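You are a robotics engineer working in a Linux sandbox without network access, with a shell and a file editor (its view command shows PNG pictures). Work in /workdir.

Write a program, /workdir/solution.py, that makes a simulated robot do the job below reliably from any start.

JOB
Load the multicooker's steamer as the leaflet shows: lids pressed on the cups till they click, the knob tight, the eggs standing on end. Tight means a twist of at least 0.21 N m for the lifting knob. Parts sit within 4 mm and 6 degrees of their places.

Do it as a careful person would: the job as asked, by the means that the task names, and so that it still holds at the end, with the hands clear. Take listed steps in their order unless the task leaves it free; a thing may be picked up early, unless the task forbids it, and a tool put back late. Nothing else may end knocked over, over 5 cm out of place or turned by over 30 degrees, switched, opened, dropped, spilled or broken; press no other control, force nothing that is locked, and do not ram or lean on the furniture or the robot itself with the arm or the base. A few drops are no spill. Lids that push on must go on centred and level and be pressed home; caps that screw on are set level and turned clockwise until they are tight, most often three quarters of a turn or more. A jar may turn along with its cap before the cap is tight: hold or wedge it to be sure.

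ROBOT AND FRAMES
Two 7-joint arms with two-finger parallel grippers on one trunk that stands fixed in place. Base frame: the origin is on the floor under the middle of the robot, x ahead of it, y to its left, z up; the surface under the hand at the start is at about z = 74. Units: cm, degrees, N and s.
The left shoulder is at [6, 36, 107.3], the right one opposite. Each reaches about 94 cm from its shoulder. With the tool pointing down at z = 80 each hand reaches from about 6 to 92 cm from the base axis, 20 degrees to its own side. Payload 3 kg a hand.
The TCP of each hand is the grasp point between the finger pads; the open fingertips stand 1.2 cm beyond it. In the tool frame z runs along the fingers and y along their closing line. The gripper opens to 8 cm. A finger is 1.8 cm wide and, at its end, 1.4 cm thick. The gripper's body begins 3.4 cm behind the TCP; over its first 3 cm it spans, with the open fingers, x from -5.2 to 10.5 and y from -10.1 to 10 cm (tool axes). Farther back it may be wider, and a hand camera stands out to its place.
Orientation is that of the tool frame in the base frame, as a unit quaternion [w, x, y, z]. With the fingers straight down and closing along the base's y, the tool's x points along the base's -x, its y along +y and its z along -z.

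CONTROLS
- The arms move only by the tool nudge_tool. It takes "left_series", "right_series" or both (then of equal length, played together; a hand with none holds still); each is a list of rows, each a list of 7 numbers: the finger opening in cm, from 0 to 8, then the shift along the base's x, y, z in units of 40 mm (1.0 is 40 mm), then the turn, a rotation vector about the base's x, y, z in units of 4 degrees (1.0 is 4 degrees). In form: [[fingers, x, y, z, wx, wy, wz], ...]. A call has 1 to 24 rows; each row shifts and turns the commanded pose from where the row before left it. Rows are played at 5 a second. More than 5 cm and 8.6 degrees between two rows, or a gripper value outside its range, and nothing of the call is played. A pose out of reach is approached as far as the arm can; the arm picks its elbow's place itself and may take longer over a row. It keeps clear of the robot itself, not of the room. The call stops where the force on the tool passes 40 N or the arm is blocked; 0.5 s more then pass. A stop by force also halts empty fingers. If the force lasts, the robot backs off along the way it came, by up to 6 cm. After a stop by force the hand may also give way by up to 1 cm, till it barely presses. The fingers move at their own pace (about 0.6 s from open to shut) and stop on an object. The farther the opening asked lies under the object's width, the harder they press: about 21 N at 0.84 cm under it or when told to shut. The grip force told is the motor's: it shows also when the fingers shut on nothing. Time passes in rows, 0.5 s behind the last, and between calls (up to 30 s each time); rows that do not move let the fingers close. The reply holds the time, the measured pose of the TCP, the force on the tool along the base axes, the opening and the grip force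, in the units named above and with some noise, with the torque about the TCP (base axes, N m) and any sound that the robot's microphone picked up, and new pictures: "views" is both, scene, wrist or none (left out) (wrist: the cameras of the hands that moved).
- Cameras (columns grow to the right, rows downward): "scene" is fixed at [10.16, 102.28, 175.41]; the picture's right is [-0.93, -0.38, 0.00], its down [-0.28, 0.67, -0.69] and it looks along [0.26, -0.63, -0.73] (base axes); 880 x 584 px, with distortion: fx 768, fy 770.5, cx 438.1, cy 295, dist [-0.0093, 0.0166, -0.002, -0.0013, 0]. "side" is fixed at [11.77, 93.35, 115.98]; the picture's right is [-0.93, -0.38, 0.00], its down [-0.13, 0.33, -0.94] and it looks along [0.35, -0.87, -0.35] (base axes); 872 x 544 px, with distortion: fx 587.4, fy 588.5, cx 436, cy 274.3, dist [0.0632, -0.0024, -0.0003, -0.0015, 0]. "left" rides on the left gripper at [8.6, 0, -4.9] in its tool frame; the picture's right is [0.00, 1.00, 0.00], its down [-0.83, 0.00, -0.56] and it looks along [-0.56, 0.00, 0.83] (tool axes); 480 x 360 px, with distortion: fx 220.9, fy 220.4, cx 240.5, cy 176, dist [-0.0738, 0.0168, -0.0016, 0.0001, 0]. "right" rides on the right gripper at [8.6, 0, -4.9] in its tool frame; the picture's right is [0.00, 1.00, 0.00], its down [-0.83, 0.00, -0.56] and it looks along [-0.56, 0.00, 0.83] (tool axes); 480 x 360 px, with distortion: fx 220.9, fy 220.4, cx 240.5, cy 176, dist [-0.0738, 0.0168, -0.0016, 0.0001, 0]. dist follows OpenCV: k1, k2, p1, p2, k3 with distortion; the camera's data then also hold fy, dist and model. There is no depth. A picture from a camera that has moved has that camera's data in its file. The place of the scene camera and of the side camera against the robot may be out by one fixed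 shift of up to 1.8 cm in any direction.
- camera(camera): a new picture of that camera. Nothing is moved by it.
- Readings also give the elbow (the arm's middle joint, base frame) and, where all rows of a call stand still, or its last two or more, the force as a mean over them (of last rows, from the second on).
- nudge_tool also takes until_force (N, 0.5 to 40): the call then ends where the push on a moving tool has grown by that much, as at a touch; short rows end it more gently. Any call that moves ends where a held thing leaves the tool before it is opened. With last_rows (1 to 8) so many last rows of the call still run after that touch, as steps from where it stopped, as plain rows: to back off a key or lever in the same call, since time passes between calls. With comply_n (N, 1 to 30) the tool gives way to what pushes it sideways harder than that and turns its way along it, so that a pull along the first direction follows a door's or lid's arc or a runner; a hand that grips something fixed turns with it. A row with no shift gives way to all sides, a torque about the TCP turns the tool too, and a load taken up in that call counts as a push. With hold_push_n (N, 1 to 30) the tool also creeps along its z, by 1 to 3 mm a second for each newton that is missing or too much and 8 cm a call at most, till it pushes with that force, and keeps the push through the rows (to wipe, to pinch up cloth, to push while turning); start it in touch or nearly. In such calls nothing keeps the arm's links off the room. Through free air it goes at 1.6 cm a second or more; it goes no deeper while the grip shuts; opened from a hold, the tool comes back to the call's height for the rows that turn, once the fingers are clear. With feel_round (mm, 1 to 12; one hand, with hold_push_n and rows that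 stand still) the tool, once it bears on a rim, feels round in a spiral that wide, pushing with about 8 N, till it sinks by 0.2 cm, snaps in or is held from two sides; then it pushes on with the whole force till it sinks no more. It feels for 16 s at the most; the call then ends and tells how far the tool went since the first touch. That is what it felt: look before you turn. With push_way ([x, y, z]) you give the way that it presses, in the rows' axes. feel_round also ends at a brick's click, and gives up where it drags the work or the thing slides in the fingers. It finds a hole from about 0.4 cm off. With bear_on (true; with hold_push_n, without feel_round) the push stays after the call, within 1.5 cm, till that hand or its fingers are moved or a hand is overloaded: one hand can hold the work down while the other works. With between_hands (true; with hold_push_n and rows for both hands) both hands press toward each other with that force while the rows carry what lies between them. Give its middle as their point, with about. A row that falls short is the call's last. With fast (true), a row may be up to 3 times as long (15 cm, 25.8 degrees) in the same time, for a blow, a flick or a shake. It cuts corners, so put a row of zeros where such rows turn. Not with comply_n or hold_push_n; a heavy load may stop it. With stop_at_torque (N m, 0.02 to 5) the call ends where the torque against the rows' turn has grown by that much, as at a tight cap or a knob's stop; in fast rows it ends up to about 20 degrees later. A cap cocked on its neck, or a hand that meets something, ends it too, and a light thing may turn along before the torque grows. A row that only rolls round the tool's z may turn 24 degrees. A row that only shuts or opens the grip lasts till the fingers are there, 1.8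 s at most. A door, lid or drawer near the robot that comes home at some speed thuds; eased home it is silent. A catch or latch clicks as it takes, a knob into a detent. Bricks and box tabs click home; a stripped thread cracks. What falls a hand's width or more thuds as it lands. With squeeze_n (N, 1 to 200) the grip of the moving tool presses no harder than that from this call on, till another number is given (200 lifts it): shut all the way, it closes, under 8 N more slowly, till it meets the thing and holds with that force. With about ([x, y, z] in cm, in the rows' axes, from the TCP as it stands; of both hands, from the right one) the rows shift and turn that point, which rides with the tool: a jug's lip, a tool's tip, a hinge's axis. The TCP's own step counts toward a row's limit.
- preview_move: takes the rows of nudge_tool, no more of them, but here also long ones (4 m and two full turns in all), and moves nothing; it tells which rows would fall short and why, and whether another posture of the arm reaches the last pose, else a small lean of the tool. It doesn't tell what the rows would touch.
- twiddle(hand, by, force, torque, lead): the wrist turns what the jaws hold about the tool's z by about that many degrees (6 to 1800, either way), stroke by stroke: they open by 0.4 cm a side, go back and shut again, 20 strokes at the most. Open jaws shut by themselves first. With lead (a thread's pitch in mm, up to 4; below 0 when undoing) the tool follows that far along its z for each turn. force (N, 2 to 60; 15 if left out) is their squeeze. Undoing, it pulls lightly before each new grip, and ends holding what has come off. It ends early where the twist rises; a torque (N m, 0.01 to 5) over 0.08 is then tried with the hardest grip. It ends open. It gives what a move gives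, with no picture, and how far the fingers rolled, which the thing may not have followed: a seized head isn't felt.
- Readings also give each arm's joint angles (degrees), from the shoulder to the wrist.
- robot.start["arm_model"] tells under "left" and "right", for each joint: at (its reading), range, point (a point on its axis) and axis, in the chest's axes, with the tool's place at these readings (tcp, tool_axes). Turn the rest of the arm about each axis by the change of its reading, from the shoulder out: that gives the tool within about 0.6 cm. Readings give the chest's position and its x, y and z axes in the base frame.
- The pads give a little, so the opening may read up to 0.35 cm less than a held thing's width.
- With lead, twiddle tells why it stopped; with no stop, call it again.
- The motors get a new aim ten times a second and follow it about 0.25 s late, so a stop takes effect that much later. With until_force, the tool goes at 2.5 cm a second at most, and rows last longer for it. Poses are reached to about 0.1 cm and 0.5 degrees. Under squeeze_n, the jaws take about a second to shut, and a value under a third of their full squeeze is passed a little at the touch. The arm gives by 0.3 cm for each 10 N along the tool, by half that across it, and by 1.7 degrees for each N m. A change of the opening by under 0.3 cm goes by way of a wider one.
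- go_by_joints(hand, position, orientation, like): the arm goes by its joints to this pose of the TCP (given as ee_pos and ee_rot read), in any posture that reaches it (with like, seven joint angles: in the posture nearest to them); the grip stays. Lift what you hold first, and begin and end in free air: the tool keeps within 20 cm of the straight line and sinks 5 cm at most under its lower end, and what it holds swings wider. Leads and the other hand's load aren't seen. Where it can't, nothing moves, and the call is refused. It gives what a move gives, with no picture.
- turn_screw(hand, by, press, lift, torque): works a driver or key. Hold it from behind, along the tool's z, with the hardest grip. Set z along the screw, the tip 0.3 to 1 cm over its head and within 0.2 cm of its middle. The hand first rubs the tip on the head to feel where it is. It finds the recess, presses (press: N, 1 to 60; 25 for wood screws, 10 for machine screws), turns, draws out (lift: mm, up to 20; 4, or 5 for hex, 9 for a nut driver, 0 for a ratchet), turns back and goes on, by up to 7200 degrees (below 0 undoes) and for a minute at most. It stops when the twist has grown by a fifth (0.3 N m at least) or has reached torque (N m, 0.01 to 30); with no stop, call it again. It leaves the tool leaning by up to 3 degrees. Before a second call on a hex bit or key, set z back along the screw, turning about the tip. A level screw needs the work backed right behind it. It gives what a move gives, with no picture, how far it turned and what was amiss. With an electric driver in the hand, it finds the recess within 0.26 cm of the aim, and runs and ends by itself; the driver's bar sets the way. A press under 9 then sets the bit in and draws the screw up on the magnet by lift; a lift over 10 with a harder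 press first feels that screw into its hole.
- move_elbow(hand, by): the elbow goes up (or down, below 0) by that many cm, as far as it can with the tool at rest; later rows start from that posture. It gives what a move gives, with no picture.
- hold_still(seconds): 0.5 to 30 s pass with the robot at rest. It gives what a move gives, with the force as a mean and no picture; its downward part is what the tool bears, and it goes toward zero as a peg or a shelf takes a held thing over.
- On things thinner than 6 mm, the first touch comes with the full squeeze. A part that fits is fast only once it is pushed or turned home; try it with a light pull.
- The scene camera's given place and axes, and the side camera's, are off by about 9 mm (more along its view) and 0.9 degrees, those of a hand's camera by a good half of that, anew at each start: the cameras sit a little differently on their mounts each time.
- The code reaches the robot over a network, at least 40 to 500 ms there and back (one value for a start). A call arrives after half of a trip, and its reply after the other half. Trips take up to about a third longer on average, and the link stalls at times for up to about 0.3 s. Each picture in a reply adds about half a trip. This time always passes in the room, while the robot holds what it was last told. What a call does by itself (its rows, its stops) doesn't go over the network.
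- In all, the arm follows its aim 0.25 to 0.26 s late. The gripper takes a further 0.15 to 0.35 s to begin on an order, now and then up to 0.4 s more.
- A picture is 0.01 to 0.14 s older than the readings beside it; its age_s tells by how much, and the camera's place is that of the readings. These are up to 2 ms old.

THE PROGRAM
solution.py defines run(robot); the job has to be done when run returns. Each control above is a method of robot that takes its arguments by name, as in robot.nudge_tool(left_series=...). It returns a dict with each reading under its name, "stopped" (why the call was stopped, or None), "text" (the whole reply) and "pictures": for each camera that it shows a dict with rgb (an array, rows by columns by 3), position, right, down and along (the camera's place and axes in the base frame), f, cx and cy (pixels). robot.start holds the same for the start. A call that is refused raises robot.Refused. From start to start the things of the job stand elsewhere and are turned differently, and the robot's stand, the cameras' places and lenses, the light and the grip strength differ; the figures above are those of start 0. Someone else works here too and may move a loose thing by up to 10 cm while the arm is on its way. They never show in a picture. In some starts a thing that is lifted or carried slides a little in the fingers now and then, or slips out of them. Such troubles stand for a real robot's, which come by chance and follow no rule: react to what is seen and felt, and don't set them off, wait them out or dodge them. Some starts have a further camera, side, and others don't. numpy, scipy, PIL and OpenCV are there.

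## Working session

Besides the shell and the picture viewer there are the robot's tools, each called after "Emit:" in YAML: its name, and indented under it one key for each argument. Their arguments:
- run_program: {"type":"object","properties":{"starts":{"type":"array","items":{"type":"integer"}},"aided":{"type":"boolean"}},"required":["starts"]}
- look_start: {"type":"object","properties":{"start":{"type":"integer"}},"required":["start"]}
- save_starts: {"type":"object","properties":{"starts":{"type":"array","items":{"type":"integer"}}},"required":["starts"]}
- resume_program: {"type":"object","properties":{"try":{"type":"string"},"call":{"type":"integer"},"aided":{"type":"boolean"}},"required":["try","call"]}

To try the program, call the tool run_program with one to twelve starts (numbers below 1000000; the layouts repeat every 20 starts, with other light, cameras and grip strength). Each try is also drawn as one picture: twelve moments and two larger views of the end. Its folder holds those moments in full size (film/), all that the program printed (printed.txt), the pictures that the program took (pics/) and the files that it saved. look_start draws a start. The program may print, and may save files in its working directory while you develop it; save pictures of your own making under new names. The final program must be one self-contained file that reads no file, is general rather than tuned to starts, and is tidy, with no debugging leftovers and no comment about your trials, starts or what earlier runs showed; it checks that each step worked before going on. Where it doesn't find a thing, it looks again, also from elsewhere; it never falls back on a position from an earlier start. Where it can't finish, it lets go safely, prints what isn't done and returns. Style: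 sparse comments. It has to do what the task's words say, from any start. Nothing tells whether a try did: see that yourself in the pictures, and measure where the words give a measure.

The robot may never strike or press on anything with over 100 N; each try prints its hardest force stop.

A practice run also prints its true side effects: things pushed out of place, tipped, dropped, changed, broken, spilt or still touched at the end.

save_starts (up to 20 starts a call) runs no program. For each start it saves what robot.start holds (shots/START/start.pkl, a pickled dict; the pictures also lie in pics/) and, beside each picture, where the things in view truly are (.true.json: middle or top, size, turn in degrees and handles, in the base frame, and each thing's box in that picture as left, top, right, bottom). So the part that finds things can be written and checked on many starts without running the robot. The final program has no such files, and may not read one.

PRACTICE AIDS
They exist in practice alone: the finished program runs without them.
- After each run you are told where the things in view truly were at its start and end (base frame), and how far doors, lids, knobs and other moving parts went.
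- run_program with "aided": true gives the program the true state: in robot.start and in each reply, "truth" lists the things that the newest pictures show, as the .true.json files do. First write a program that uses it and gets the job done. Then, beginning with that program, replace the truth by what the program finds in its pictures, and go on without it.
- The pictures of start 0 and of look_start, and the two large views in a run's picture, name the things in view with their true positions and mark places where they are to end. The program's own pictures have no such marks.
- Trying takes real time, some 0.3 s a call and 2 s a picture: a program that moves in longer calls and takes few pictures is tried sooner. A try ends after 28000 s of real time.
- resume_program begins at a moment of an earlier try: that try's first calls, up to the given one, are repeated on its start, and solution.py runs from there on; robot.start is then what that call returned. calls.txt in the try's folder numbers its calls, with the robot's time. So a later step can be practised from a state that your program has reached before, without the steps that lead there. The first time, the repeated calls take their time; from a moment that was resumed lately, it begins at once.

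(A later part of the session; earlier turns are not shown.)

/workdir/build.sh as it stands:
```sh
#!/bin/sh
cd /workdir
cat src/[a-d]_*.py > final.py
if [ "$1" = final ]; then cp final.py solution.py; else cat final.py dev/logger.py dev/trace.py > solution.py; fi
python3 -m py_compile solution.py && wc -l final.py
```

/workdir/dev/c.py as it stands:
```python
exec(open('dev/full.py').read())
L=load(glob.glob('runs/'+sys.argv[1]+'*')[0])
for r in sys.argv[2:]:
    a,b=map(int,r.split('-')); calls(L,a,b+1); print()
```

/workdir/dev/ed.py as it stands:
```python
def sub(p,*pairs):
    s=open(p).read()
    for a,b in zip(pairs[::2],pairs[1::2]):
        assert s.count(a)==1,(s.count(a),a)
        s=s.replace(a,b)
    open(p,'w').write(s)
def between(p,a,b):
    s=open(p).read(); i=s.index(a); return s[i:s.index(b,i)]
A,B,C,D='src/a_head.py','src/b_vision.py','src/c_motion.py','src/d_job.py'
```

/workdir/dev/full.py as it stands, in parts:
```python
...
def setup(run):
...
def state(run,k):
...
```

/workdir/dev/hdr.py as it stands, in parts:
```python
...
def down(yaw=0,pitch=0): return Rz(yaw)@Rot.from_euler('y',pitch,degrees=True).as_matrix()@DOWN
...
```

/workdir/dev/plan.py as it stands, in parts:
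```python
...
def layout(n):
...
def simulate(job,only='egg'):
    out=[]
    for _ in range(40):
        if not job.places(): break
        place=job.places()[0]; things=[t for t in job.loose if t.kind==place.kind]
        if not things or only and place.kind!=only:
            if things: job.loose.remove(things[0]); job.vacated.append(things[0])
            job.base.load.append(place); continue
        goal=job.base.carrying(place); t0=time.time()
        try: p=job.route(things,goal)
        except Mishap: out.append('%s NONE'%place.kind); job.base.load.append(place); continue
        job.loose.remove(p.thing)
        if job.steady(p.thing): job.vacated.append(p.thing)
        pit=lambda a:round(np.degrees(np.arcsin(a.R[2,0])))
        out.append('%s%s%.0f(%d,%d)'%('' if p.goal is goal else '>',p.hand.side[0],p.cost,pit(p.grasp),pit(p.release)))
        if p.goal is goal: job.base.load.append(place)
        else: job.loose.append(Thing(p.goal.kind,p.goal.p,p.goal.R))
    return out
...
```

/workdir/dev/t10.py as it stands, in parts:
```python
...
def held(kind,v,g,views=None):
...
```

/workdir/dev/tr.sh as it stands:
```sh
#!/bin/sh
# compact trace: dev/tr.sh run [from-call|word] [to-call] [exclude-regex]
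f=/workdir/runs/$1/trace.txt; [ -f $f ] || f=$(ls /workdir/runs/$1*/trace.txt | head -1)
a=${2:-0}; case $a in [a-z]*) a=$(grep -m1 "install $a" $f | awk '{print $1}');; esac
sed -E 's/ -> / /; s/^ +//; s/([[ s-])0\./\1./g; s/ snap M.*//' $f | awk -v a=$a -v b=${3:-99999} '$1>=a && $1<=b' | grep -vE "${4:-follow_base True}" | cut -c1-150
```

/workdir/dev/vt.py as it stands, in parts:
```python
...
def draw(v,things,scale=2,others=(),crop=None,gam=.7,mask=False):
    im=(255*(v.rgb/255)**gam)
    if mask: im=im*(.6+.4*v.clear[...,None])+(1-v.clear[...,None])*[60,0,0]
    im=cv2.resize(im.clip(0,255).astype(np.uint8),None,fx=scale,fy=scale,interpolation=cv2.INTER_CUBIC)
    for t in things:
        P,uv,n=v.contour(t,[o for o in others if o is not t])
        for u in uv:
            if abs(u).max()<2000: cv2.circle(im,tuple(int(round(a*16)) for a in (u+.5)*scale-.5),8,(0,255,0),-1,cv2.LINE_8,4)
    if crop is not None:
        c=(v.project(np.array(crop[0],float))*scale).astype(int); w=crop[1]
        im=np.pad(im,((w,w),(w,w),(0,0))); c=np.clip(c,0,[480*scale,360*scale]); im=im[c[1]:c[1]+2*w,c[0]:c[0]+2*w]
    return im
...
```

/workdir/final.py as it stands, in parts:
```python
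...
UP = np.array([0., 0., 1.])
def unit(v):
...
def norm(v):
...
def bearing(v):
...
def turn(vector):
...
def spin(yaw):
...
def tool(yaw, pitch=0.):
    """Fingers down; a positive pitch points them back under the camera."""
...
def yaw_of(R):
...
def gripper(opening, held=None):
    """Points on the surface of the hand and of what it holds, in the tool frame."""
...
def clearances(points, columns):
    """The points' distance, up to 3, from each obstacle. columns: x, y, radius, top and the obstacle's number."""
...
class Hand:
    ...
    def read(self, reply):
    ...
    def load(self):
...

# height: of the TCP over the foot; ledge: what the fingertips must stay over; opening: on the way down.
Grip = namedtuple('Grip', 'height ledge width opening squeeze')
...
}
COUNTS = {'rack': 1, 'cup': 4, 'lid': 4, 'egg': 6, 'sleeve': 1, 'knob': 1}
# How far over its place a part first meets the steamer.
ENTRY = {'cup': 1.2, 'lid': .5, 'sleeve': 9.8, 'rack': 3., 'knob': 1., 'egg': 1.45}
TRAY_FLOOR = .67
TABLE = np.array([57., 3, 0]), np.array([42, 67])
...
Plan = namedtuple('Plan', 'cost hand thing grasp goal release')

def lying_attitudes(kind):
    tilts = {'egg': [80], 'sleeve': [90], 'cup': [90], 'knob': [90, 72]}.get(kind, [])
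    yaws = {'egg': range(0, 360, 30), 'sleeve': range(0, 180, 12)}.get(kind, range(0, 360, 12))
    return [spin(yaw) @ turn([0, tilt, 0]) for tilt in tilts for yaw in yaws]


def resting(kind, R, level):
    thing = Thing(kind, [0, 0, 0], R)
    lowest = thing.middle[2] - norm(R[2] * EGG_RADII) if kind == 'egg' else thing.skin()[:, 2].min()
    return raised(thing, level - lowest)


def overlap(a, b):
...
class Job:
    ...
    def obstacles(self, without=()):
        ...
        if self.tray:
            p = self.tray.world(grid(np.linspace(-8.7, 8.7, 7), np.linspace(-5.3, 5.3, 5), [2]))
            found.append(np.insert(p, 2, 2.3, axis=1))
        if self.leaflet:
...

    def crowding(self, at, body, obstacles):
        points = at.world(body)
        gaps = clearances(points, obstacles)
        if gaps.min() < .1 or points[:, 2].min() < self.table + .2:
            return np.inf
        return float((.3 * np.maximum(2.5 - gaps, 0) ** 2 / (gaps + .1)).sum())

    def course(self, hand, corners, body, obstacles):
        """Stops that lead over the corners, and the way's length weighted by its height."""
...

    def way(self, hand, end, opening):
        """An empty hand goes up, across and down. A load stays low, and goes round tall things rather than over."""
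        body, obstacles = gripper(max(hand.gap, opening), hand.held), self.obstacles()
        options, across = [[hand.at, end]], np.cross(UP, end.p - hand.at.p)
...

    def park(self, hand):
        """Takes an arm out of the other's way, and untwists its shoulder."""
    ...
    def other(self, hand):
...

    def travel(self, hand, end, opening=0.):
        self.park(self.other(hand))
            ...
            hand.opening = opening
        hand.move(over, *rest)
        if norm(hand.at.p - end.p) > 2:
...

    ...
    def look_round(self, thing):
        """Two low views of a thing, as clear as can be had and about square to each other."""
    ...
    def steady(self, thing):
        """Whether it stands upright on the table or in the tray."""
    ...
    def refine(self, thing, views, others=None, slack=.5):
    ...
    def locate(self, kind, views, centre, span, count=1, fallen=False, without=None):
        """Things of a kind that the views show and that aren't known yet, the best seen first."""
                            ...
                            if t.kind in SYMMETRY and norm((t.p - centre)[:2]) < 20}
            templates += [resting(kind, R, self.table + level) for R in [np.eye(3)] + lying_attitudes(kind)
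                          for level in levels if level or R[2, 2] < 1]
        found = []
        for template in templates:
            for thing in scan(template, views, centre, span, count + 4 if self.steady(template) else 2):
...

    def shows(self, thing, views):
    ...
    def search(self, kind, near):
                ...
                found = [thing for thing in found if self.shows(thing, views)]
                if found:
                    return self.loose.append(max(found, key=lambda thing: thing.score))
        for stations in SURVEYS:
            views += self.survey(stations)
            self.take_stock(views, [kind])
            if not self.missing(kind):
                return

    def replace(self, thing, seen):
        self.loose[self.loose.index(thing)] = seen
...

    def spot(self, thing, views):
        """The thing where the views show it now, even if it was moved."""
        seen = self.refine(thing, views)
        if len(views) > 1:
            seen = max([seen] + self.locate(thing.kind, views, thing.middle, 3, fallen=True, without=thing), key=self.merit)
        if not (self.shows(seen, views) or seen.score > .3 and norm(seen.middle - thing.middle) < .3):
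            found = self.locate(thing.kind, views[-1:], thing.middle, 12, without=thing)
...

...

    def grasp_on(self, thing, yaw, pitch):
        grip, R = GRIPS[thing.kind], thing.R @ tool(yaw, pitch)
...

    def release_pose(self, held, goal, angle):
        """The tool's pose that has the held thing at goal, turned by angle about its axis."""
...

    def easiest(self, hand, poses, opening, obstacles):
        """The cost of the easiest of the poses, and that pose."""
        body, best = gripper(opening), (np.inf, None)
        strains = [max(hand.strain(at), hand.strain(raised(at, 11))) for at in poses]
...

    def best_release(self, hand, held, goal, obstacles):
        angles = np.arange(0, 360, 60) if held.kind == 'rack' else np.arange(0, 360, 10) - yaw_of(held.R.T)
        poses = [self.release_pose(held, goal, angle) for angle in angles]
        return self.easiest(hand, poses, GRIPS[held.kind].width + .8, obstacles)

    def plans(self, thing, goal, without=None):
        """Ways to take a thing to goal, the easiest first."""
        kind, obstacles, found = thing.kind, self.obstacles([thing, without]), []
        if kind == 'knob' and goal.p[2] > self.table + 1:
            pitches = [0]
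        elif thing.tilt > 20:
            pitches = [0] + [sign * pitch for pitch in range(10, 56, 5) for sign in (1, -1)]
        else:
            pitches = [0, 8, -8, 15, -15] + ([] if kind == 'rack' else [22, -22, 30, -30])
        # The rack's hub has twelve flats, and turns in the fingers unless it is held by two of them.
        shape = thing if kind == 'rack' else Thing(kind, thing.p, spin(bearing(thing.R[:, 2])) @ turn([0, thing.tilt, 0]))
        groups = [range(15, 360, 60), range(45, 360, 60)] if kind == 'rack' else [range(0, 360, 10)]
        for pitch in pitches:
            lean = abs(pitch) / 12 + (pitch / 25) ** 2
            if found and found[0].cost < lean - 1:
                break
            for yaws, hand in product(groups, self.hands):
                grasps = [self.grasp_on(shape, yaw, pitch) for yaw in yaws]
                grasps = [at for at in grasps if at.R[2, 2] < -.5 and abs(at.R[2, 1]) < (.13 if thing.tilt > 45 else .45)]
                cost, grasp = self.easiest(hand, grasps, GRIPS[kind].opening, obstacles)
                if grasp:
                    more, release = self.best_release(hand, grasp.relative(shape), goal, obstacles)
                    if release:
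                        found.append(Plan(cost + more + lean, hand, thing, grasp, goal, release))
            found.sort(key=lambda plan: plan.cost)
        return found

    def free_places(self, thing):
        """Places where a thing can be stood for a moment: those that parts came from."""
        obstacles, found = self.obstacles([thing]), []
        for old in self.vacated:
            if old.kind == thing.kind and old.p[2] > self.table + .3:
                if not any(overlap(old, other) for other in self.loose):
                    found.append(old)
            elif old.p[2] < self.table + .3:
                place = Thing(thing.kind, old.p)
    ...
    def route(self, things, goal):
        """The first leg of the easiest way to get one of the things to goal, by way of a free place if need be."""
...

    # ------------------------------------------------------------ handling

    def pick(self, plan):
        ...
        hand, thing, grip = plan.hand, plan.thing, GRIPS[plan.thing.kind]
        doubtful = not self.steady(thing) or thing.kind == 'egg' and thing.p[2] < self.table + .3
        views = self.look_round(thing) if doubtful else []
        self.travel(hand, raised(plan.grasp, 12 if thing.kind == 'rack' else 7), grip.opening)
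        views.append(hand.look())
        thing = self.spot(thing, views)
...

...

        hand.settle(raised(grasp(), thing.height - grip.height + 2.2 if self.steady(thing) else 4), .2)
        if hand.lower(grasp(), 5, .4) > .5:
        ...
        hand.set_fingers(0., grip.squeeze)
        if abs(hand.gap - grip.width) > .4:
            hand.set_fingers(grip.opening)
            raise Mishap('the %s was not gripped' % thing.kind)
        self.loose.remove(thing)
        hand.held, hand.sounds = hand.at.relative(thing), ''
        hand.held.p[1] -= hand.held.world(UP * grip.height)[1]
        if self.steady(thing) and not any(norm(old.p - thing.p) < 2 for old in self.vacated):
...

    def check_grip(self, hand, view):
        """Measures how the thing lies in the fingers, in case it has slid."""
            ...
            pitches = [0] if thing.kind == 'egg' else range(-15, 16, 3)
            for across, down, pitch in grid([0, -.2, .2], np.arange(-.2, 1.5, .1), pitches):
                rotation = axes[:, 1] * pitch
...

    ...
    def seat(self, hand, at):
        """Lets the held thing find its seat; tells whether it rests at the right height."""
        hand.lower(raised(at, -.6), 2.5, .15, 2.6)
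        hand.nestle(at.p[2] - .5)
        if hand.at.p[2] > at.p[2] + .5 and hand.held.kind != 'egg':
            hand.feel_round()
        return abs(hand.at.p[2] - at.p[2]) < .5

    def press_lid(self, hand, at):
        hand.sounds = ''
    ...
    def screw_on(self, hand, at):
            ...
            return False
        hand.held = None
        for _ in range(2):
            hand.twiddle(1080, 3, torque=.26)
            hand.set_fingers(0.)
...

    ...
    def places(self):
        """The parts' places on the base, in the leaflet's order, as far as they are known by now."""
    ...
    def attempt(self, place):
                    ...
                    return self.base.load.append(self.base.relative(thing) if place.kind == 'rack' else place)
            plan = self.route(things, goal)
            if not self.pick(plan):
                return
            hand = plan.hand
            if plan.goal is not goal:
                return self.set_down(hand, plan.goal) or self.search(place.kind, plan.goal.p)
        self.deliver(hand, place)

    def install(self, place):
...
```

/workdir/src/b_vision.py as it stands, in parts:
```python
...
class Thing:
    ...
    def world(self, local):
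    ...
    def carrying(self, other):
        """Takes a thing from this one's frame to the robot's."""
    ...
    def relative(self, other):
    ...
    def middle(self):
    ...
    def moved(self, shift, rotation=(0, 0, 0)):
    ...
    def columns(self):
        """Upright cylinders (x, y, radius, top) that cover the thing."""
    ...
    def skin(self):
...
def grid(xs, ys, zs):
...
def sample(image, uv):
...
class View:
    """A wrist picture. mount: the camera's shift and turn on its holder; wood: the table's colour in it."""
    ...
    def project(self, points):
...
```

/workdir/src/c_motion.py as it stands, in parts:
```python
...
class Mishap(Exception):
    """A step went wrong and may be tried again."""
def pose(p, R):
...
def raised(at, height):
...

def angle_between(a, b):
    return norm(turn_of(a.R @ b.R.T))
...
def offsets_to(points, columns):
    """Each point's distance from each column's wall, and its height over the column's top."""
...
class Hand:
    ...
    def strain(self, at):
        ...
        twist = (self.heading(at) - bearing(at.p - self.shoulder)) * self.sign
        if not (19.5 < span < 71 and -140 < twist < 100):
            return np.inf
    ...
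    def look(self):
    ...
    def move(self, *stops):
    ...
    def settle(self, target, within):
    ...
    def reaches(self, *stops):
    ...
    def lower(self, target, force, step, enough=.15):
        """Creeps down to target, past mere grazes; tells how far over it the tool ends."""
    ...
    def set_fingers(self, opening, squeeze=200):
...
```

View /workdir/view/e1.png

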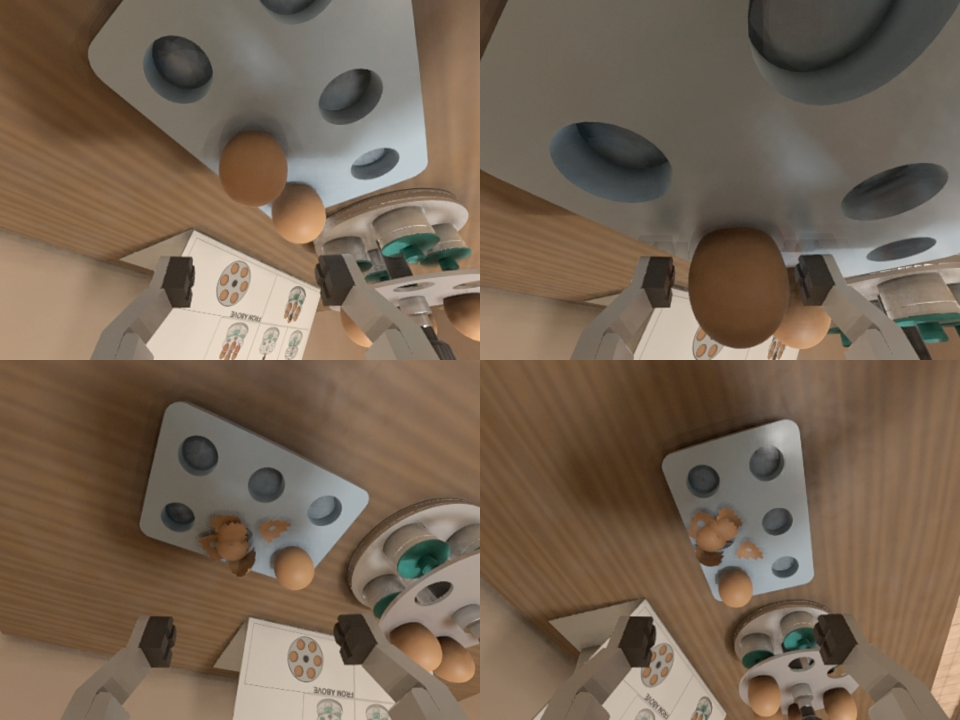

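```bash
cd /workdir && sed -i 's/c=np.clip(c,0,\[480\*scale,360\*scale\]);/c=np.clip(c,0,[480*scale,360*scale]).astype(int);/' dev/vt.py && python3 - <<'E'
exec(open('dev/full.py').read())
L,job,view=setup('runs/021_start13')
ims=[]
V=[View(o,h.side,h.mount,h.wood) for n,kw,o,tg in L[1:8] if len(o['pictures'])==2 for h in job.hands]
c=np.array([38,-40,75.])
V=sorted(V,key=lambda v:norm(v.project(c)-[240,180]))[:2]+[view(239)]
ims=[draw(v,[],3,crop=(c,150)) for v in V]
L,job,view=setup('runs/021_start10')
for k in (544,550):
    v=view(k); ims.append(draw(v,[],1.5,crop=(v.tool.p,150)))
cv2.imwrite('view/e2.png',np.hstack(ims)[:,:,::-1])
print([(t['centre'],t['tilt'],t['yaw']) for t in L[574][2]['truth'] + L[573][2]['truth'] if 'brown' in t['name'] and t['centre'][2]<80])
E
```

```text
[([53.1, -6.3, 76.3], 102, -146.0), ([53.1, -6.3, 76.3], 102, -146.0)]
```

View /workdir/view/e2.png

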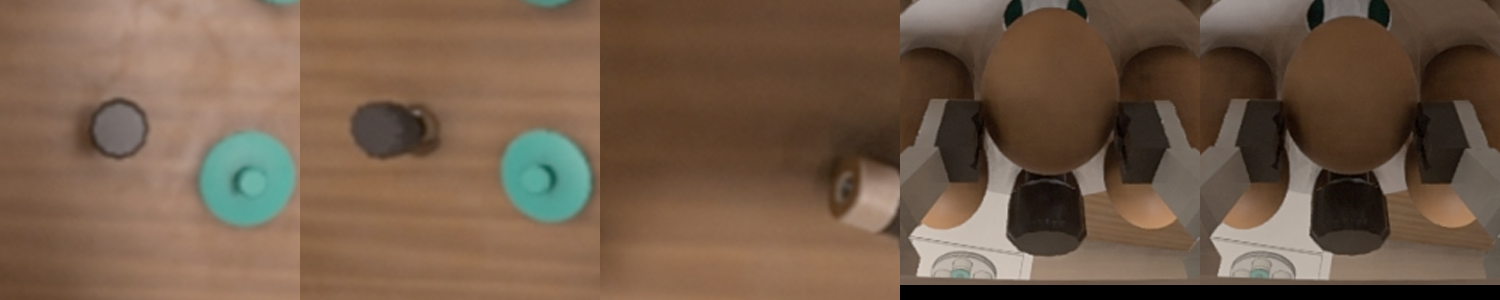

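```bash
cd /workdir && dev/tr.sh 021_start13 lid 240 'follow_base|examine|check_grip|press_lid|slide' | cut -c1-110 | head -30; python3 - <<'E'
exec(open('dev/full.py').read())
L,job,view=state('runs/021_start13',100)
K=[t for t in job.loose if t.kind=='knob'][0]; print(K.p)
for k in range(30,240):
    o=L[k][2]
    if len(o['pictures'])==1:
        v=view(k)
        if sample(v.clear,v.project(K.middle[None])).min()>.9 and norm(v.eye-K.p)<50: print(k,'%.2f'%job.refine(K,[v],[]).score,end='; ')
print()
for k in range(30,240):
    o=L[k][2]
    for h in job.hands:
        if h.side+'_ee_pos' in o:
            h.read(o); d=clearances(h.at.world(gripper(h.gap)),np.insert(K.columns(),4,0,axis=1))[0]
            if d<2.5: print(k,h.side,round(d,2),h.at.p,end='; ')
E
```

```text
111 install lid 357s
114 route Plan(2.6 right lid grasp<39 -23 76 y50 p0> release<38 -4 80 y67 p0>) cpu3
116 spot lid[39.13 -22.55 74.04] s.75 ERR[.03 .05 .09] T0
120 pick lid[-.02 .00 2.14] t179.9 gap 1.61
129 install lid 408s
132 route Plan(4.0 left lid grasp<27 -22 76 y-80 p0> release<37 -12 80 y-73 p0>)
135 spot lid[27.37 -22.14 74.04] s.77 ERR[.07 -.04 .09] T0
139 pick lid[-.11 .00 2.31] t180.0 gap 1.61
148 install lid 459s
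151 route Plan(3.3 right lid grasp<40 -34 76 y30 p0> release<30 -3 80 y107 p0>)
153 spot lid[39.67 -34.38 74.04] s.74
158 pick lid[-.10 -.01 2.21] t179.6 gap 1.65
168 install lid 512s
171 take_posture right
174 route Plan(6.7 left lid grasp<27 -33 76 y-80 p-8> release<29 -11 80 y-123 p-8>)
177 spot lid[27.07 -32.97 74.04] s.74 ERR[.07 -.07 .09] T0
181 pick lid[.35 .00 2.27] t172.0 gap 1.63
190 install sleeve 566s
193 take_posture left
194 route Plan(2.2 right sleeve grasp<25 6 80 y80 p0> release<33 -7 83 y47 p0>)
197 spot sleeve[24.83 6.40 74.04] s.67 ERR[.03 -.00 .04] T0
202 pick sleeve[.07 .02 6.15] t179.5 gap 2.43
213 install rack 631s
216 route Plan(1.6 left rack grasp<58 19 76 y-37 p0> release<33 -7 84 y-78 p0>)
218 spot rack[57.74 18.79 74.04] y8.5 s.86 ERR[.04 -.01 .04] T0 y0.5
223 pick rack[.13 -.03 1.97] t179.2 y-45.3 gap 2.67
234 install knob 685s
237 route Plan(2.5 right knob grasp<36 -42 78 y0 p0> release<33 -7 88 y57 p0>)
239 locate knob x0 
239 search knob, [ 36.43 -42.07  76.24]
[ 36.43 -42.07  74.04]
104 0.57; 111 0.53; 135 0.54; 153 0.37; 157 0.49; 184 0.53; 190 0.54; 227 0.38; 239 -0.02; 
```

```bash
cd /workdir && python3 dev/c.py 021_start13 236-240 | cut -c1-200; python3 - <<'E'
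exec(open('dev/full.py').read())
L,job,view=state('runs/021_start13',236)
K=[t for t in job.loose if t.kind=='knob'][0]
ims=[draw(view(k),[K],3,crop=(K.middle,120)) for k in (190,227)]+[draw(view(239),[K],1)[:240*1+120]]
ims=[cv2.resize(i,(int(i.shape[1]*360/i.shape[0]),360)) for i in ims]
cv2.imwrite('view/e2.png',np.hstack(ims)[:,:,::-1])
print(np.round(np.cumsum(np.array(L[238][1]['right_series'])[:,1:4],0)*4+L[236][2]['right_ee_pos'],0)[::2].tolist())
E
```

```text
236 693s nudge l 5 g3.6 [-1.99  2.7   0.47] {} -> [ 32.1   58.12 104.35] y40.0 gap 3.57 F [ 0.6  0.7 -0.2]  
237 preview_move every row is in reach
238 697s nudge r 12 g5.2 [  4.39  15.98 -19.76] {} -> [ 36.41 -42.04  84.71] y-0.0 gap 5.26 F [-0.1  0.3  0.4]  
239 698s nudge r 1 g5.2 [0. 0. 0.] {'views': 'wrist'} -> [ 36.41 -42.05  84.71] y-0.0 gap 5.26 F [-0.21 -0.16 -0.23]  
240 701s nudge r 7 g8.0 [ 0.51 -0.12  7.08] {} -> [ 36.99 -42.22  91.85] y-11.4 gap 8.01 F [ 0.   0.4 -0.4]  

[[32.0, -58.0, 104.0], [33.0, -55.0, 101.0], [34.0, -51.0, 96.0], [35.0, -47.0, 91.0], [36.0, -43.0, 86.0], [36.0, -42.0, 85.0]]
```

View /workdir/view/e2.png

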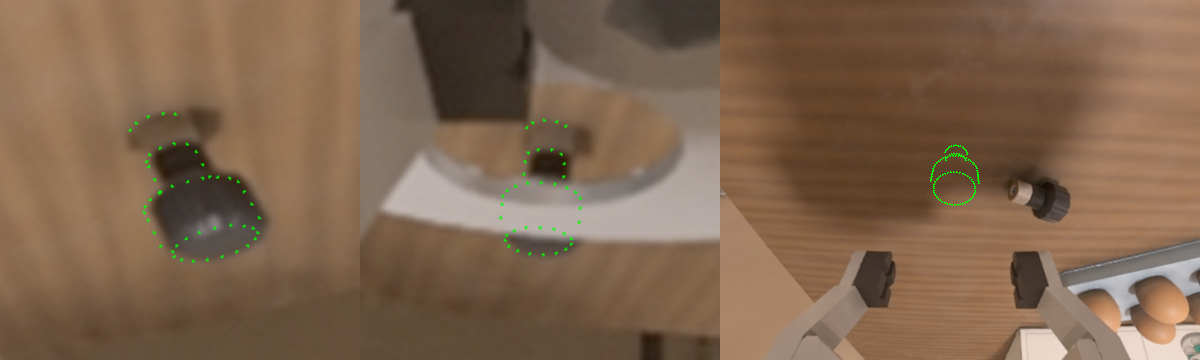

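```bash
cd /workdir && cat > dev/lying.py <<'E'
import sys; ARGS=sys.argv[1:]; sys.argv=sys.argv[:1]
exec(open('dev/plan.py').read())
rng=np.random.default_rng(int(ARGS[0])); N=int(ARGS[1])
for kind,tilt in [a.split(':') for a in ARGS[2:]]:
    res=[]; t0=time.time()
    for i in range(N):
        n=rng.integers(20); job=layout(n); skip=rng.integers(6)*(kind=='egg')
        while job.places()[0].kind!=kind or skip:
            place=job.places()[0]; skip-=place.kind==kind
            th=[t for t in job.loose if t.kind==place.kind and job.steady(t)]
            if th: job.loose.remove(th[0]); job.vacated.append(th[0])
            job.base.load.append(place)
        th=[t for t in job.loose if t.kind==kind and job.steady(t)]
        src=th[0].p if th else job.tray.p+[-15,-10,0]
        if th: job.loose.remove(th[0]); job.vacated.append(th[0])
        while 1:
            t=resting(kind,spin(rng.uniform(0,360))@turn([0,float(tilt),0]),74); u=rng.uniform()
            t=t.moved(np.r_[(src*u+(1-u)*job.base.p+rng.normal(0,7,3)-t.middle)[:2],0])
            if clearances(t.skin(),job.obstacles()).min()>.3 and t.p[0]>20: break
        gap=clearances(t.skin(),job.obstacles()).min()
        job.loose=[a for a in job.loose if a.kind!=kind or job.steady(a)]+[t]; out=''
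        for _ in range(4):
            goal=job.base.carrying(job.places()[0])
            try: p=job.route([t],goal)
            except Mishap: out+='NONE[%d g%.1f %s]'%(n,gap,t.p[:2].round()); break
            out+='%.0f'%p.cost
            if p.goal is goal: break
            job.loose.remove(t); t=Thing(kind,p.goal.p,p.goal.R); job.loose.append(t); out+='>'
        res.append(out)
    print(kind,tilt,*res,'%.0fs'%((time.time()-t0)/N),flush=True)
E
(timeout 560 python3 dev/lying.py 1 12 egg:80 egg:102 > /tmp/a.txt 2>&1 & timeout 560 python3 dev/lying.py 2 12 sleeve:90 knob:88 > /tmp/b.txt 2>&1; wait; cat /tmp/a.txt /tmp/b.txt)
```

```text
egg 80 20 10 NONE[11 g3.0 [38. -9.]] NONE[0 g2.4 [59. -7.]] 7 NONE[2 g3.0 [34. -1.]] 12 NONE[10 g3.0 [75. -4.]] NONE[14 g3.0 [70.  7.]] NONE[5 g0.6 [46. -6.]] NONE[7 g3.0 [60.  1.]] 25>12 13s
egg 102 NONE[1 g2.0 [65.  0.]] NONE[9 g2.8 [ 41. -12.]] NONE[9 g1.3 [ 43. -12.]] NONE[8 g1.6 [67. -8.]] NONE[16 g3.0 [ 46. -53.]] NONE[1 g2.6 [37.  4.]] NONE[9 g3.0 [71.  3.]] 12 NONE[7 g3.0 [50. -2.]] NONE[3 g3.0 [67.  2.]] NONE[4 g3.0 [80.  1.]] NONE[1 g1.2 [58.  0.]] 12s
sleeve 90 14 NONE[19 g3.0 [46.  8.]] NONE[14 g3.0 [47. 24.]] NONE[7 g2.0 [51. 34.]] 12 11 8 NONE[2 g0.8 [64. 15.]] NONE[17 g3.0 [56. 56.]] NONE[1 g3.0 [35. 28.]] 13 NONE[1 g3.0 [38. 25.]] 5s
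knob 88 NONE[0 g3.0 [ 32. -36.]] NONE[2 g3.0 [ 39. -17.]] 9>0 NONE[12 g0.9 [ 63. -32.]] NONE[15 g3.0 [53. -2.]] 9>0 NONE[12 g1.8 [87.  8.]] NONE[19 g3.0 [ 46. -28.]] NONE[18 g2.9 [47.  5.]] 10>0 NONE[16 g0.6 [63. -7.]] NONE[7 g3.0 [50.  1.]] 3s
```

```bash
cd /workdir && python3 - <<'E'
exec(open('dev/ed.py').read())
sub(C,"-140 < twist < 100","-190 < twist < 100",
"def angle_between(a, b):",'''def backed(at, distance):
    """A tool pose drawn back upward, square to the fingers' closing line."""
    return pose(at.p + distance * unit(UP - at.R[:, 1] * at.R[2, 1]), at.R)


def angle_between(a, b):''')
sub(D,
between(D,"def lying_attitudes","def resting"),'''def attitudes(tilts, step, end=360):
    return [spin(yaw) @ turn([0, tilt, 0]) for tilt in tilts for yaw in range(0, end, step)]


FALLEN = {'egg': attitudes([85, 40], 30), 'sleeve': attitudes([90], 12, 180), 'knob': attitudes([90, 72], 15),
          'cup': attitudes([90], 15)}


def width(held):
    """How far apart the fingers are on a thing that is given in the tool's frame."""
    along = held.R[1, 2] ** 2
    return float(np.sqrt(GRIPS[held.kind].width ** 2 * (1 - along) + held.height ** 2 * along))


def opening(held):
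    return min(width(held) + GRIPS[held.kind].play, 8.)


''',
between(D,"# height: of the TCP","COUNTS = {"),'''# height: of the TCP over the foot; ledge: what the fingertips must stay over; play: of the fingers on the way down.
Grip = namedtuple('Grip', 'height ledge width play squeeze')
GRIPS = {
    'cup': Grip(3.7, 0, 5.3, 2.1, 15),
    'lid': Grip(2.2, .8, 1.62, 2.4, 200),
    'sleeve': Grip(6.2, 0, 2.45, 2.4, 200),
    'rack': Grip(1.85, .4, 2.8, 2.2, 200),
    'knob': Grip(3.7, 0, 3.1, 2.1, 200),
    'egg': Grip(3.4, 0, 4.35, 1.7, 10),
}
''',
"TRAY_FLOOR = .67","TRAY_FLOOR, TRAY_TOP = .67, 2.",
"np.linspace(-5.3, 5.3, 5), [2]))","np.linspace(-5.3, 5.3, 5), [TRAY_TOP]))",
between(D,"        points = at.world(body)\n        gaps = clearances","    def course(self"),'''        points = at.world(body)
        if points[:, 2].min() < self.table + .2:
            return np.inf
        gaps = clearances(points, obstacles)
        return np.inf if gaps.min() < .1 else float((.3 * np.maximum(2.5 - gaps, 0) ** 2 / (gaps + .1)).sum())

''',
between(D,"            templates += [resting(kind, R, self.table + level) for R in [np.eye(3)]","        found = []\n        for template"),
'''            if kind == 'egg' and self.tray and norm((self.tray.p - centre)[:2]) < 20:
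                levels |= {TRAY_TOP}
            templates += [resting(kind, R, self.table + level) for R in [np.eye(3)] + FALLEN.get(kind, [])
                          for level in levels if level or R[2, 2] < 1]
''',
"""                if found:
                    return self.loose.append(max(found, key=lambda thing: thing.score))
""","""                if found:
                    best = max(found, key=self.merit)
                    close = [] if self.steady(best) else self.look_round(best)
                    best = self.scrutinise(best, close) if close else best
                    if self.shows(best, close or views):
                        return self.loose.append(best)
""",
"""        seen = self.refine(thing, views)
        if len(views) > 1:
            seen = max([seen] + self.locate(thing.kind, views, thing.middle, 3, fallen=True, without=thing), key=self.merit)
""","""        seen = self.scrutinise(thing, views) if len(views) > 1 else self.refine(thing, views)
""",
"    def replace(self, thing, seen):",'''    def scrutinise(self, thing, views):
        """Weighs all the ways in which the thing may stand or lie about there."""
        rivals = self.locate(thing.kind, views, thing.middle, 3.5, fallen=True, without=thing)
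        return max([self.refine(thing, views)] + rivals, key=self.merit)

    def replace(self, thing, seen):''',
between(D,"    def grasp_on(self","    def release_pose(self"),'''    def grasp_on(self, thing, R):
        grip, tips, axis = GRIPS[thing.kind], grid([-.9, .9], [0], [1.25]) @ R.T, thing.R[:, 2]
        height = max(grip.height, grip.ledge + .15 - (tips @ axis).min())
        at = pose(thing.world(UP * height) if abs(R[:, 1] @ axis) < .4 else thing.middle, R)
        floor = thing.middle[2] - thing.radius if thing.tilt > 45 else self.table
        return raised(at, max(floor + .35 - at.p[2] - tips[:, 2].min(), 0))

    def grips(self, thing, goal):
        """Groups of tool attitudes for taking the thing, each with a cost for how far it is from the plain grip."""
        kind, heading = thing.kind, bearing(thing.R[:, 2])
        if goal.tilt > 45:
            slants = (0, 30, -30, 60, -60, 90) if kind == 'egg' else (0, 90)
            return [(abs(slant) / 15 + abs(pitch) / 12, [tool(heading + slant + flip, pitch)])
                    for slant, flip, pitch in product(slants, (0, 180), (0, 12, -12, 24, -24))]
        if kind == 'knob' and goal.p[2] > self.table + 1:
            pitches = [0]
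        elif thing.tilt > 20:
            pitches = range(-55, 56, 5)
        else:
            pitches = [0, 8, -8, 15, -15] + ([] if kind == 'rack' else [22, -22, 30, -30])
        # The rack's hub has twelve flats, and turns in the fingers unless it is held by two of them.
        frame = thing.R if kind == 'rack' else spin(heading) @ turn([0, thing.tilt, 0])
        groups = [range(15, 360, 60), range(45, 360, 60)] if kind == 'rack' else [range(0, 360, 10)]
        return [(abs(pitch) / 12 + (pitch / 25) ** 2, [frame @ tool(yaw, pitch) for yaw in yaws])
                for pitch, yaws in product(pitches, groups)]

''',
between(D,"    def best_release(self","    # ------------------------------------------------------------ handling"),'''    def best_release(self, hand, held, goal, obstacles):
        if goal.tilt > 45:
            angles = [-bearing(held.R[2])]
        else:
            angles = np.arange(0, 360, 60) if held.kind == 'rack' else np.arange(0, 360, 10) - yaw_of(held.R.T)
        poses = [self.release_pose(held, goal, angle) for angle in angles]
        return self.easiest(hand, poses, width(held) + .8, obstacles)

    def plans(self, thing, goal, without=None):
        """Ways to take a thing to goal, the easiest first."""
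        obstacles, found = self.obstacles([thing, without]), []
        for extra, group in sorted(self.grips(thing, goal), key=lambda grips: grips[0]):
            if found and found[0].cost < extra - 1:
                break
            grasps = [self.grasp_on(thing, R) for R in group
                      if R[2, 2] < -.5 and abs(R[2, 1]) < (.13 if thing.tilt > 45 else .45)]
            for hand in self.hands if grasps else []:
                cost, grasp = self.easiest(hand, grasps, opening(grasps[0].relative(thing)), obstacles)
                if grasp:
                    more, release = self.best_release(hand, grasp.relative(thing), goal, obstacles)
                    if release:
                        found.append(Plan(cost + more + extra, hand, thing, grasp, goal, release))
            found.sort(key=lambda plan: plan.cost)
        return found

    def free_places(self, thing):
        """Places where a thing can be stood for a moment: those that parts came from."""
        obstacles, found = self.obstacles([thing]), []
        for old in self.vacated:
            if old.kind == thing.kind and old.p[2] > self.table + .3:
                if not any(overlap(old, other) for other in self.loose):
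                    found.append(old)
            elif old.p[2] < self.table + .3:
                place = Thing(thing.kind, old.p)
                if clearances(place.skin(), obstacles).min() > 2:
                    found.append(place)
        return found

    def relays(self, thing, goal):
        """Plans that stand the thing on a free place from which it is easier to take to goal."""
        for place in self.free_places(thing):
            first = self.plans(thing, place)[:3] if norm(place.p - thing.p) > 2 or not self.steady(thing) else []
            onward = first and self.plans(place, goal, thing)
            if onward or first and not self.steady(thing):
                extra = (onward[0].cost if onward else 30) + (4 if place.p[2] > self.table + .3 or thing.kind != 'egg' else 12)
                yield from (plan._replace(cost=plan.cost + extra) for plan in first)

    def layings(self, thing):
        """Plans that lay a fallen thing in the open, pointing so that it can be stood up there."""
        obstacles = self.obstacles([thing])
        places = [place for place in self.free_places(thing) if place.p[2] < self.table + .3]
        places.sort(key=lambda place: norm(place.p - thing.p) / 10 - min(offsets_to(place.p[None], obstacles)[0].min(), 16))
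        tilts = {thing.tilt, 80} if thing.kind == 'egg' else {thing.tilt}
        for place, tilt, heading in product(places[:3], tilts, range(0, 360, 45)):
            R = spin(heading) @ turn([0, tilt, 0])
            lying, standing = (resting(thing.kind, Q, self.table) for Q in (R, R @ turn([0, -min(tilt, 90), 0])))
            lying = lying.moved((place.p - lying.middle) * [1, 1, 0])
            onward = self.plans(lying, place, thing)
            if onward or norm(place.p - thing.p) > 8:
                extra = onward[0].cost if onward else 50
                yield from (plan._replace(cost=plan.cost + extra) for plan in self.plans(thing, lying)[:2])

    def route(self, things, goal):
        """The first leg of the easiest way to get one of the things to goal, if there is any."""
        plans = [plan for thing in things for plan in self.plans(thing, goal)]
        if min([plan.cost for plan in plans], default=np.inf) > 14:
            plans += [plan for thing in things for plan in self.relays(thing, goal)]
        return self.first_in_reach(plans, goal) or self.first_in_reach(
            [plan for thing in things if thing.tilt > 45 for plan in self.layings(thing)], goal)

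    def first_in_reach(self, plans, goal):
        for plan in sorted(plans, key=lambda plan: plan.cost + norm(plan.thing.p - goal.p) / 8)[:20]:
            if abs(plan.hand.joints[0]) > 55 or abs(plan.hand.joints[2]) > 65:
                self.park(plan.hand)
            self.park(self.other(plan.hand))
            if plan.hand.reaches(raised(plan.grasp, 8), plan.grasp, raised(plan.grasp, 12), raised(plan.release, 8), plan.release):
                return plan

''',
"""            R = spin(heading) @ turn([0, tilt, 0])
            lying, standing = (resting(thing.kind, Q, self.table) for Q in (R, R @ turn([0, -min(tilt, 90), 0])))
""","""            lying = resting(thing.kind, spin(heading) @ turn([0, tilt, 0]), self.table)
""",
"        self.travel(hand, raised(plan.grasp, 12 if thing.kind == 'rack' else 7), grip.opening)\n",
"        self.travel(hand, backed(plan.grasp, 12 if thing.kind == 'rack' else 7), wide)\n",
"        doubtful = not self.steady","        wide = opening(plan.grasp.relative(thing))\n        doubtful = not self.steady",
"hand.settle(raised(grasp(), thing.height - grip.height","hand.settle(backed(grasp(), thing.height - grip.height",
"""        if abs(hand.gap - grip.width) > .4:
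            hand.set_fingers(grip.opening)
""","""        if abs(hand.gap - width(hand.at.relative(thing))) > .4:
            hand.set_fingers(wide)
""",
"hand.held.p[1] -= hand.held.world(UP * grip.height)[1]","hand.held.p[1] -= hand.held.middle[1]",
"np.arange(-.2, 1.5, .1), pitches)","np.arange(-.2, 2.6 if thing.kind == 'egg' else 1.5, .1), pitches)",
"""        hand.lower(raised(at, -.6), 2.5, .15, 2.6)
""","""        goal = at.carrying(hand.held)
        hand.lower(raised(at, -.6), 2.5, .15, 2.6)
""",
"""        return abs(hand.at.p[2] - at.p[2]) < .5

    def press_lid""","""        if abs(hand.at.p[2] - at.p[2]) > .5:
            self.check_grip(hand, hand.look())
        return abs(hand.load().middle[2] - goal.middle[2]) < .5

    def press_lid""",
"""        hand.held = None
        hand.set_fingers(GRIPS[kind].width + .8, GRIPS[kind].squeeze)
        hand.move(raised(hand.at, 12""","""        gap, hand.held = width(hand.held) if hand.held else GRIPS[kind].width, None
        hand.set_fingers(gap + .8, GRIPS[kind].squeeze)
        hand.move(raised(hand.at, 12""",
"""            plan = self.route(things, goal)
""","""            plan = self.route(things, goal)
            if not plan:
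                for thing in things:
                    close = [] if self.steady(thing) else self.look_round(thing)
                    if close:
                        self.spot(thing, close)
                raise Mishap('no way was found to move the %s' % place.kind)
""",
)
s=open(D).read(); s=s.replace("def way(self, hand, end, opening):","def way(self, hand, end, gap):").replace("gripper(max(hand.gap, opening), hand.held)","gripper(max(hand.gap, gap), hand.held)")
s=s.replace(between(D,"    def travel(self","        hand.move(over, *rest)"),'''    def travel(self, hand, end, gap=0.):
        self.park(self.other(hand))
        over, *rest = self.way(hand, end, gap)
        if gap != hand.opening and not hand.held:
            hand.move(over)
            hand.opening = gap
''').replace("def easiest(self, hand, poses, opening, obstacles):","def easiest(self, hand, poses, gap, obstacles):").replace("body, best = gripper(opening), (np.inf, None)","body, best = gripper(gap), (np.inf, None)")
s=s.replace("\n\n\ndef attitudes(","\n\n\ndef attitudes(")
open(D,'w').write(s)
for f in ('dev/plan.py','dev/lying.py'):
    s=open(f).read()
    s=s.replace("        try: p=job.route(things,goal)\n        except Mishap:","        p=job.route(things,goal)\n        if not p:").replace("            try: p=job.route([t],goal)\n            except Mishap:","            p=job.route([t],goal)\n            if not p:").replace("out+='>'","out+='_' if t.tilt>45 else '>'").replace("for _ in range(4):","for _ in range(5):")
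    open(f,'w').write(s)
E
./build.sh; grep -n "def gripper" -A6 src/c_motion.py | head -9
(timeout 570 python3 dev/lying.py 1 10 egg:80 egg:102 > /tmp/a.txt 2>&1 & timeout 570 python3 dev/lying.py 2 12 sleeve:90 knob:88 > /tmp/b.txt 2>&1; wait; cat /tmp/a.txt /tmp/b.txt)
```

```text
1529 final.py
36:def gripper(opening, held=None):
37-    """Points on the surface of the hand and of what it holds, in the tool frame."""
38-    fingers = [grid(np.array([-1, 0, 1]) * np.interp(h, [.5, 2.3], [.9, 1.1]),
39-                    np.outer([-1, 1], opening / 2 + np.array([0, .5, 1]) * np.interp(h, [.5, 2.3], [1.4, 2.6])), [-h])
40-               for h in np.linspace(-1.25, 3, 8)]
41-    return np.vstack(fingers + [HOUSING] + ([held.skin()] if held else []))
42-
egg 80 20 10 8_7 9_7 7 7_6 9 9_6 8_6 NONE[5 g0.6 [46. -6.]] 7s
egg 102 7_6 5_22>12 58_12 10_7 54_12 59_14 4_20>12 54_11 55_12 12 17s
sleeve 90 14 13_7 10_8 19_8 12 10 8 25_8 7_8 10_8 13 9_8 3s
knob 88 14>0 6_9>0 9>0 7_10>0 9_9>0 9>0 NONE[12 g1.8 [87.  8.]] 6_9>0 9_9>0 10>0 NONE[16 g0.6 [63. -7.]] 7_9>0 4s
```

```bash
cd /workdir && ls && wc -l src/*.py && cat build.sh
```

```text
__pycache__
build.sh
data
dev
final.py
pics
runs
shots
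solution.py
src
src_019
start0
summ.py
view
   55 src/a_head.py
  435 src/b_vision.py
  209 src/c_motion.py
  830 src/d_job.py
 1529 total
#!/bin/sh
cd /workdir
cat src/[a-d]_*.py > final.py
if [ "$1" = final ]; then cp final.py solution.py; else cat final.py dev/logger.py dev/trace.py > solution.py; fi
python3 -m py_compile solution.py && wc -l final.py
```

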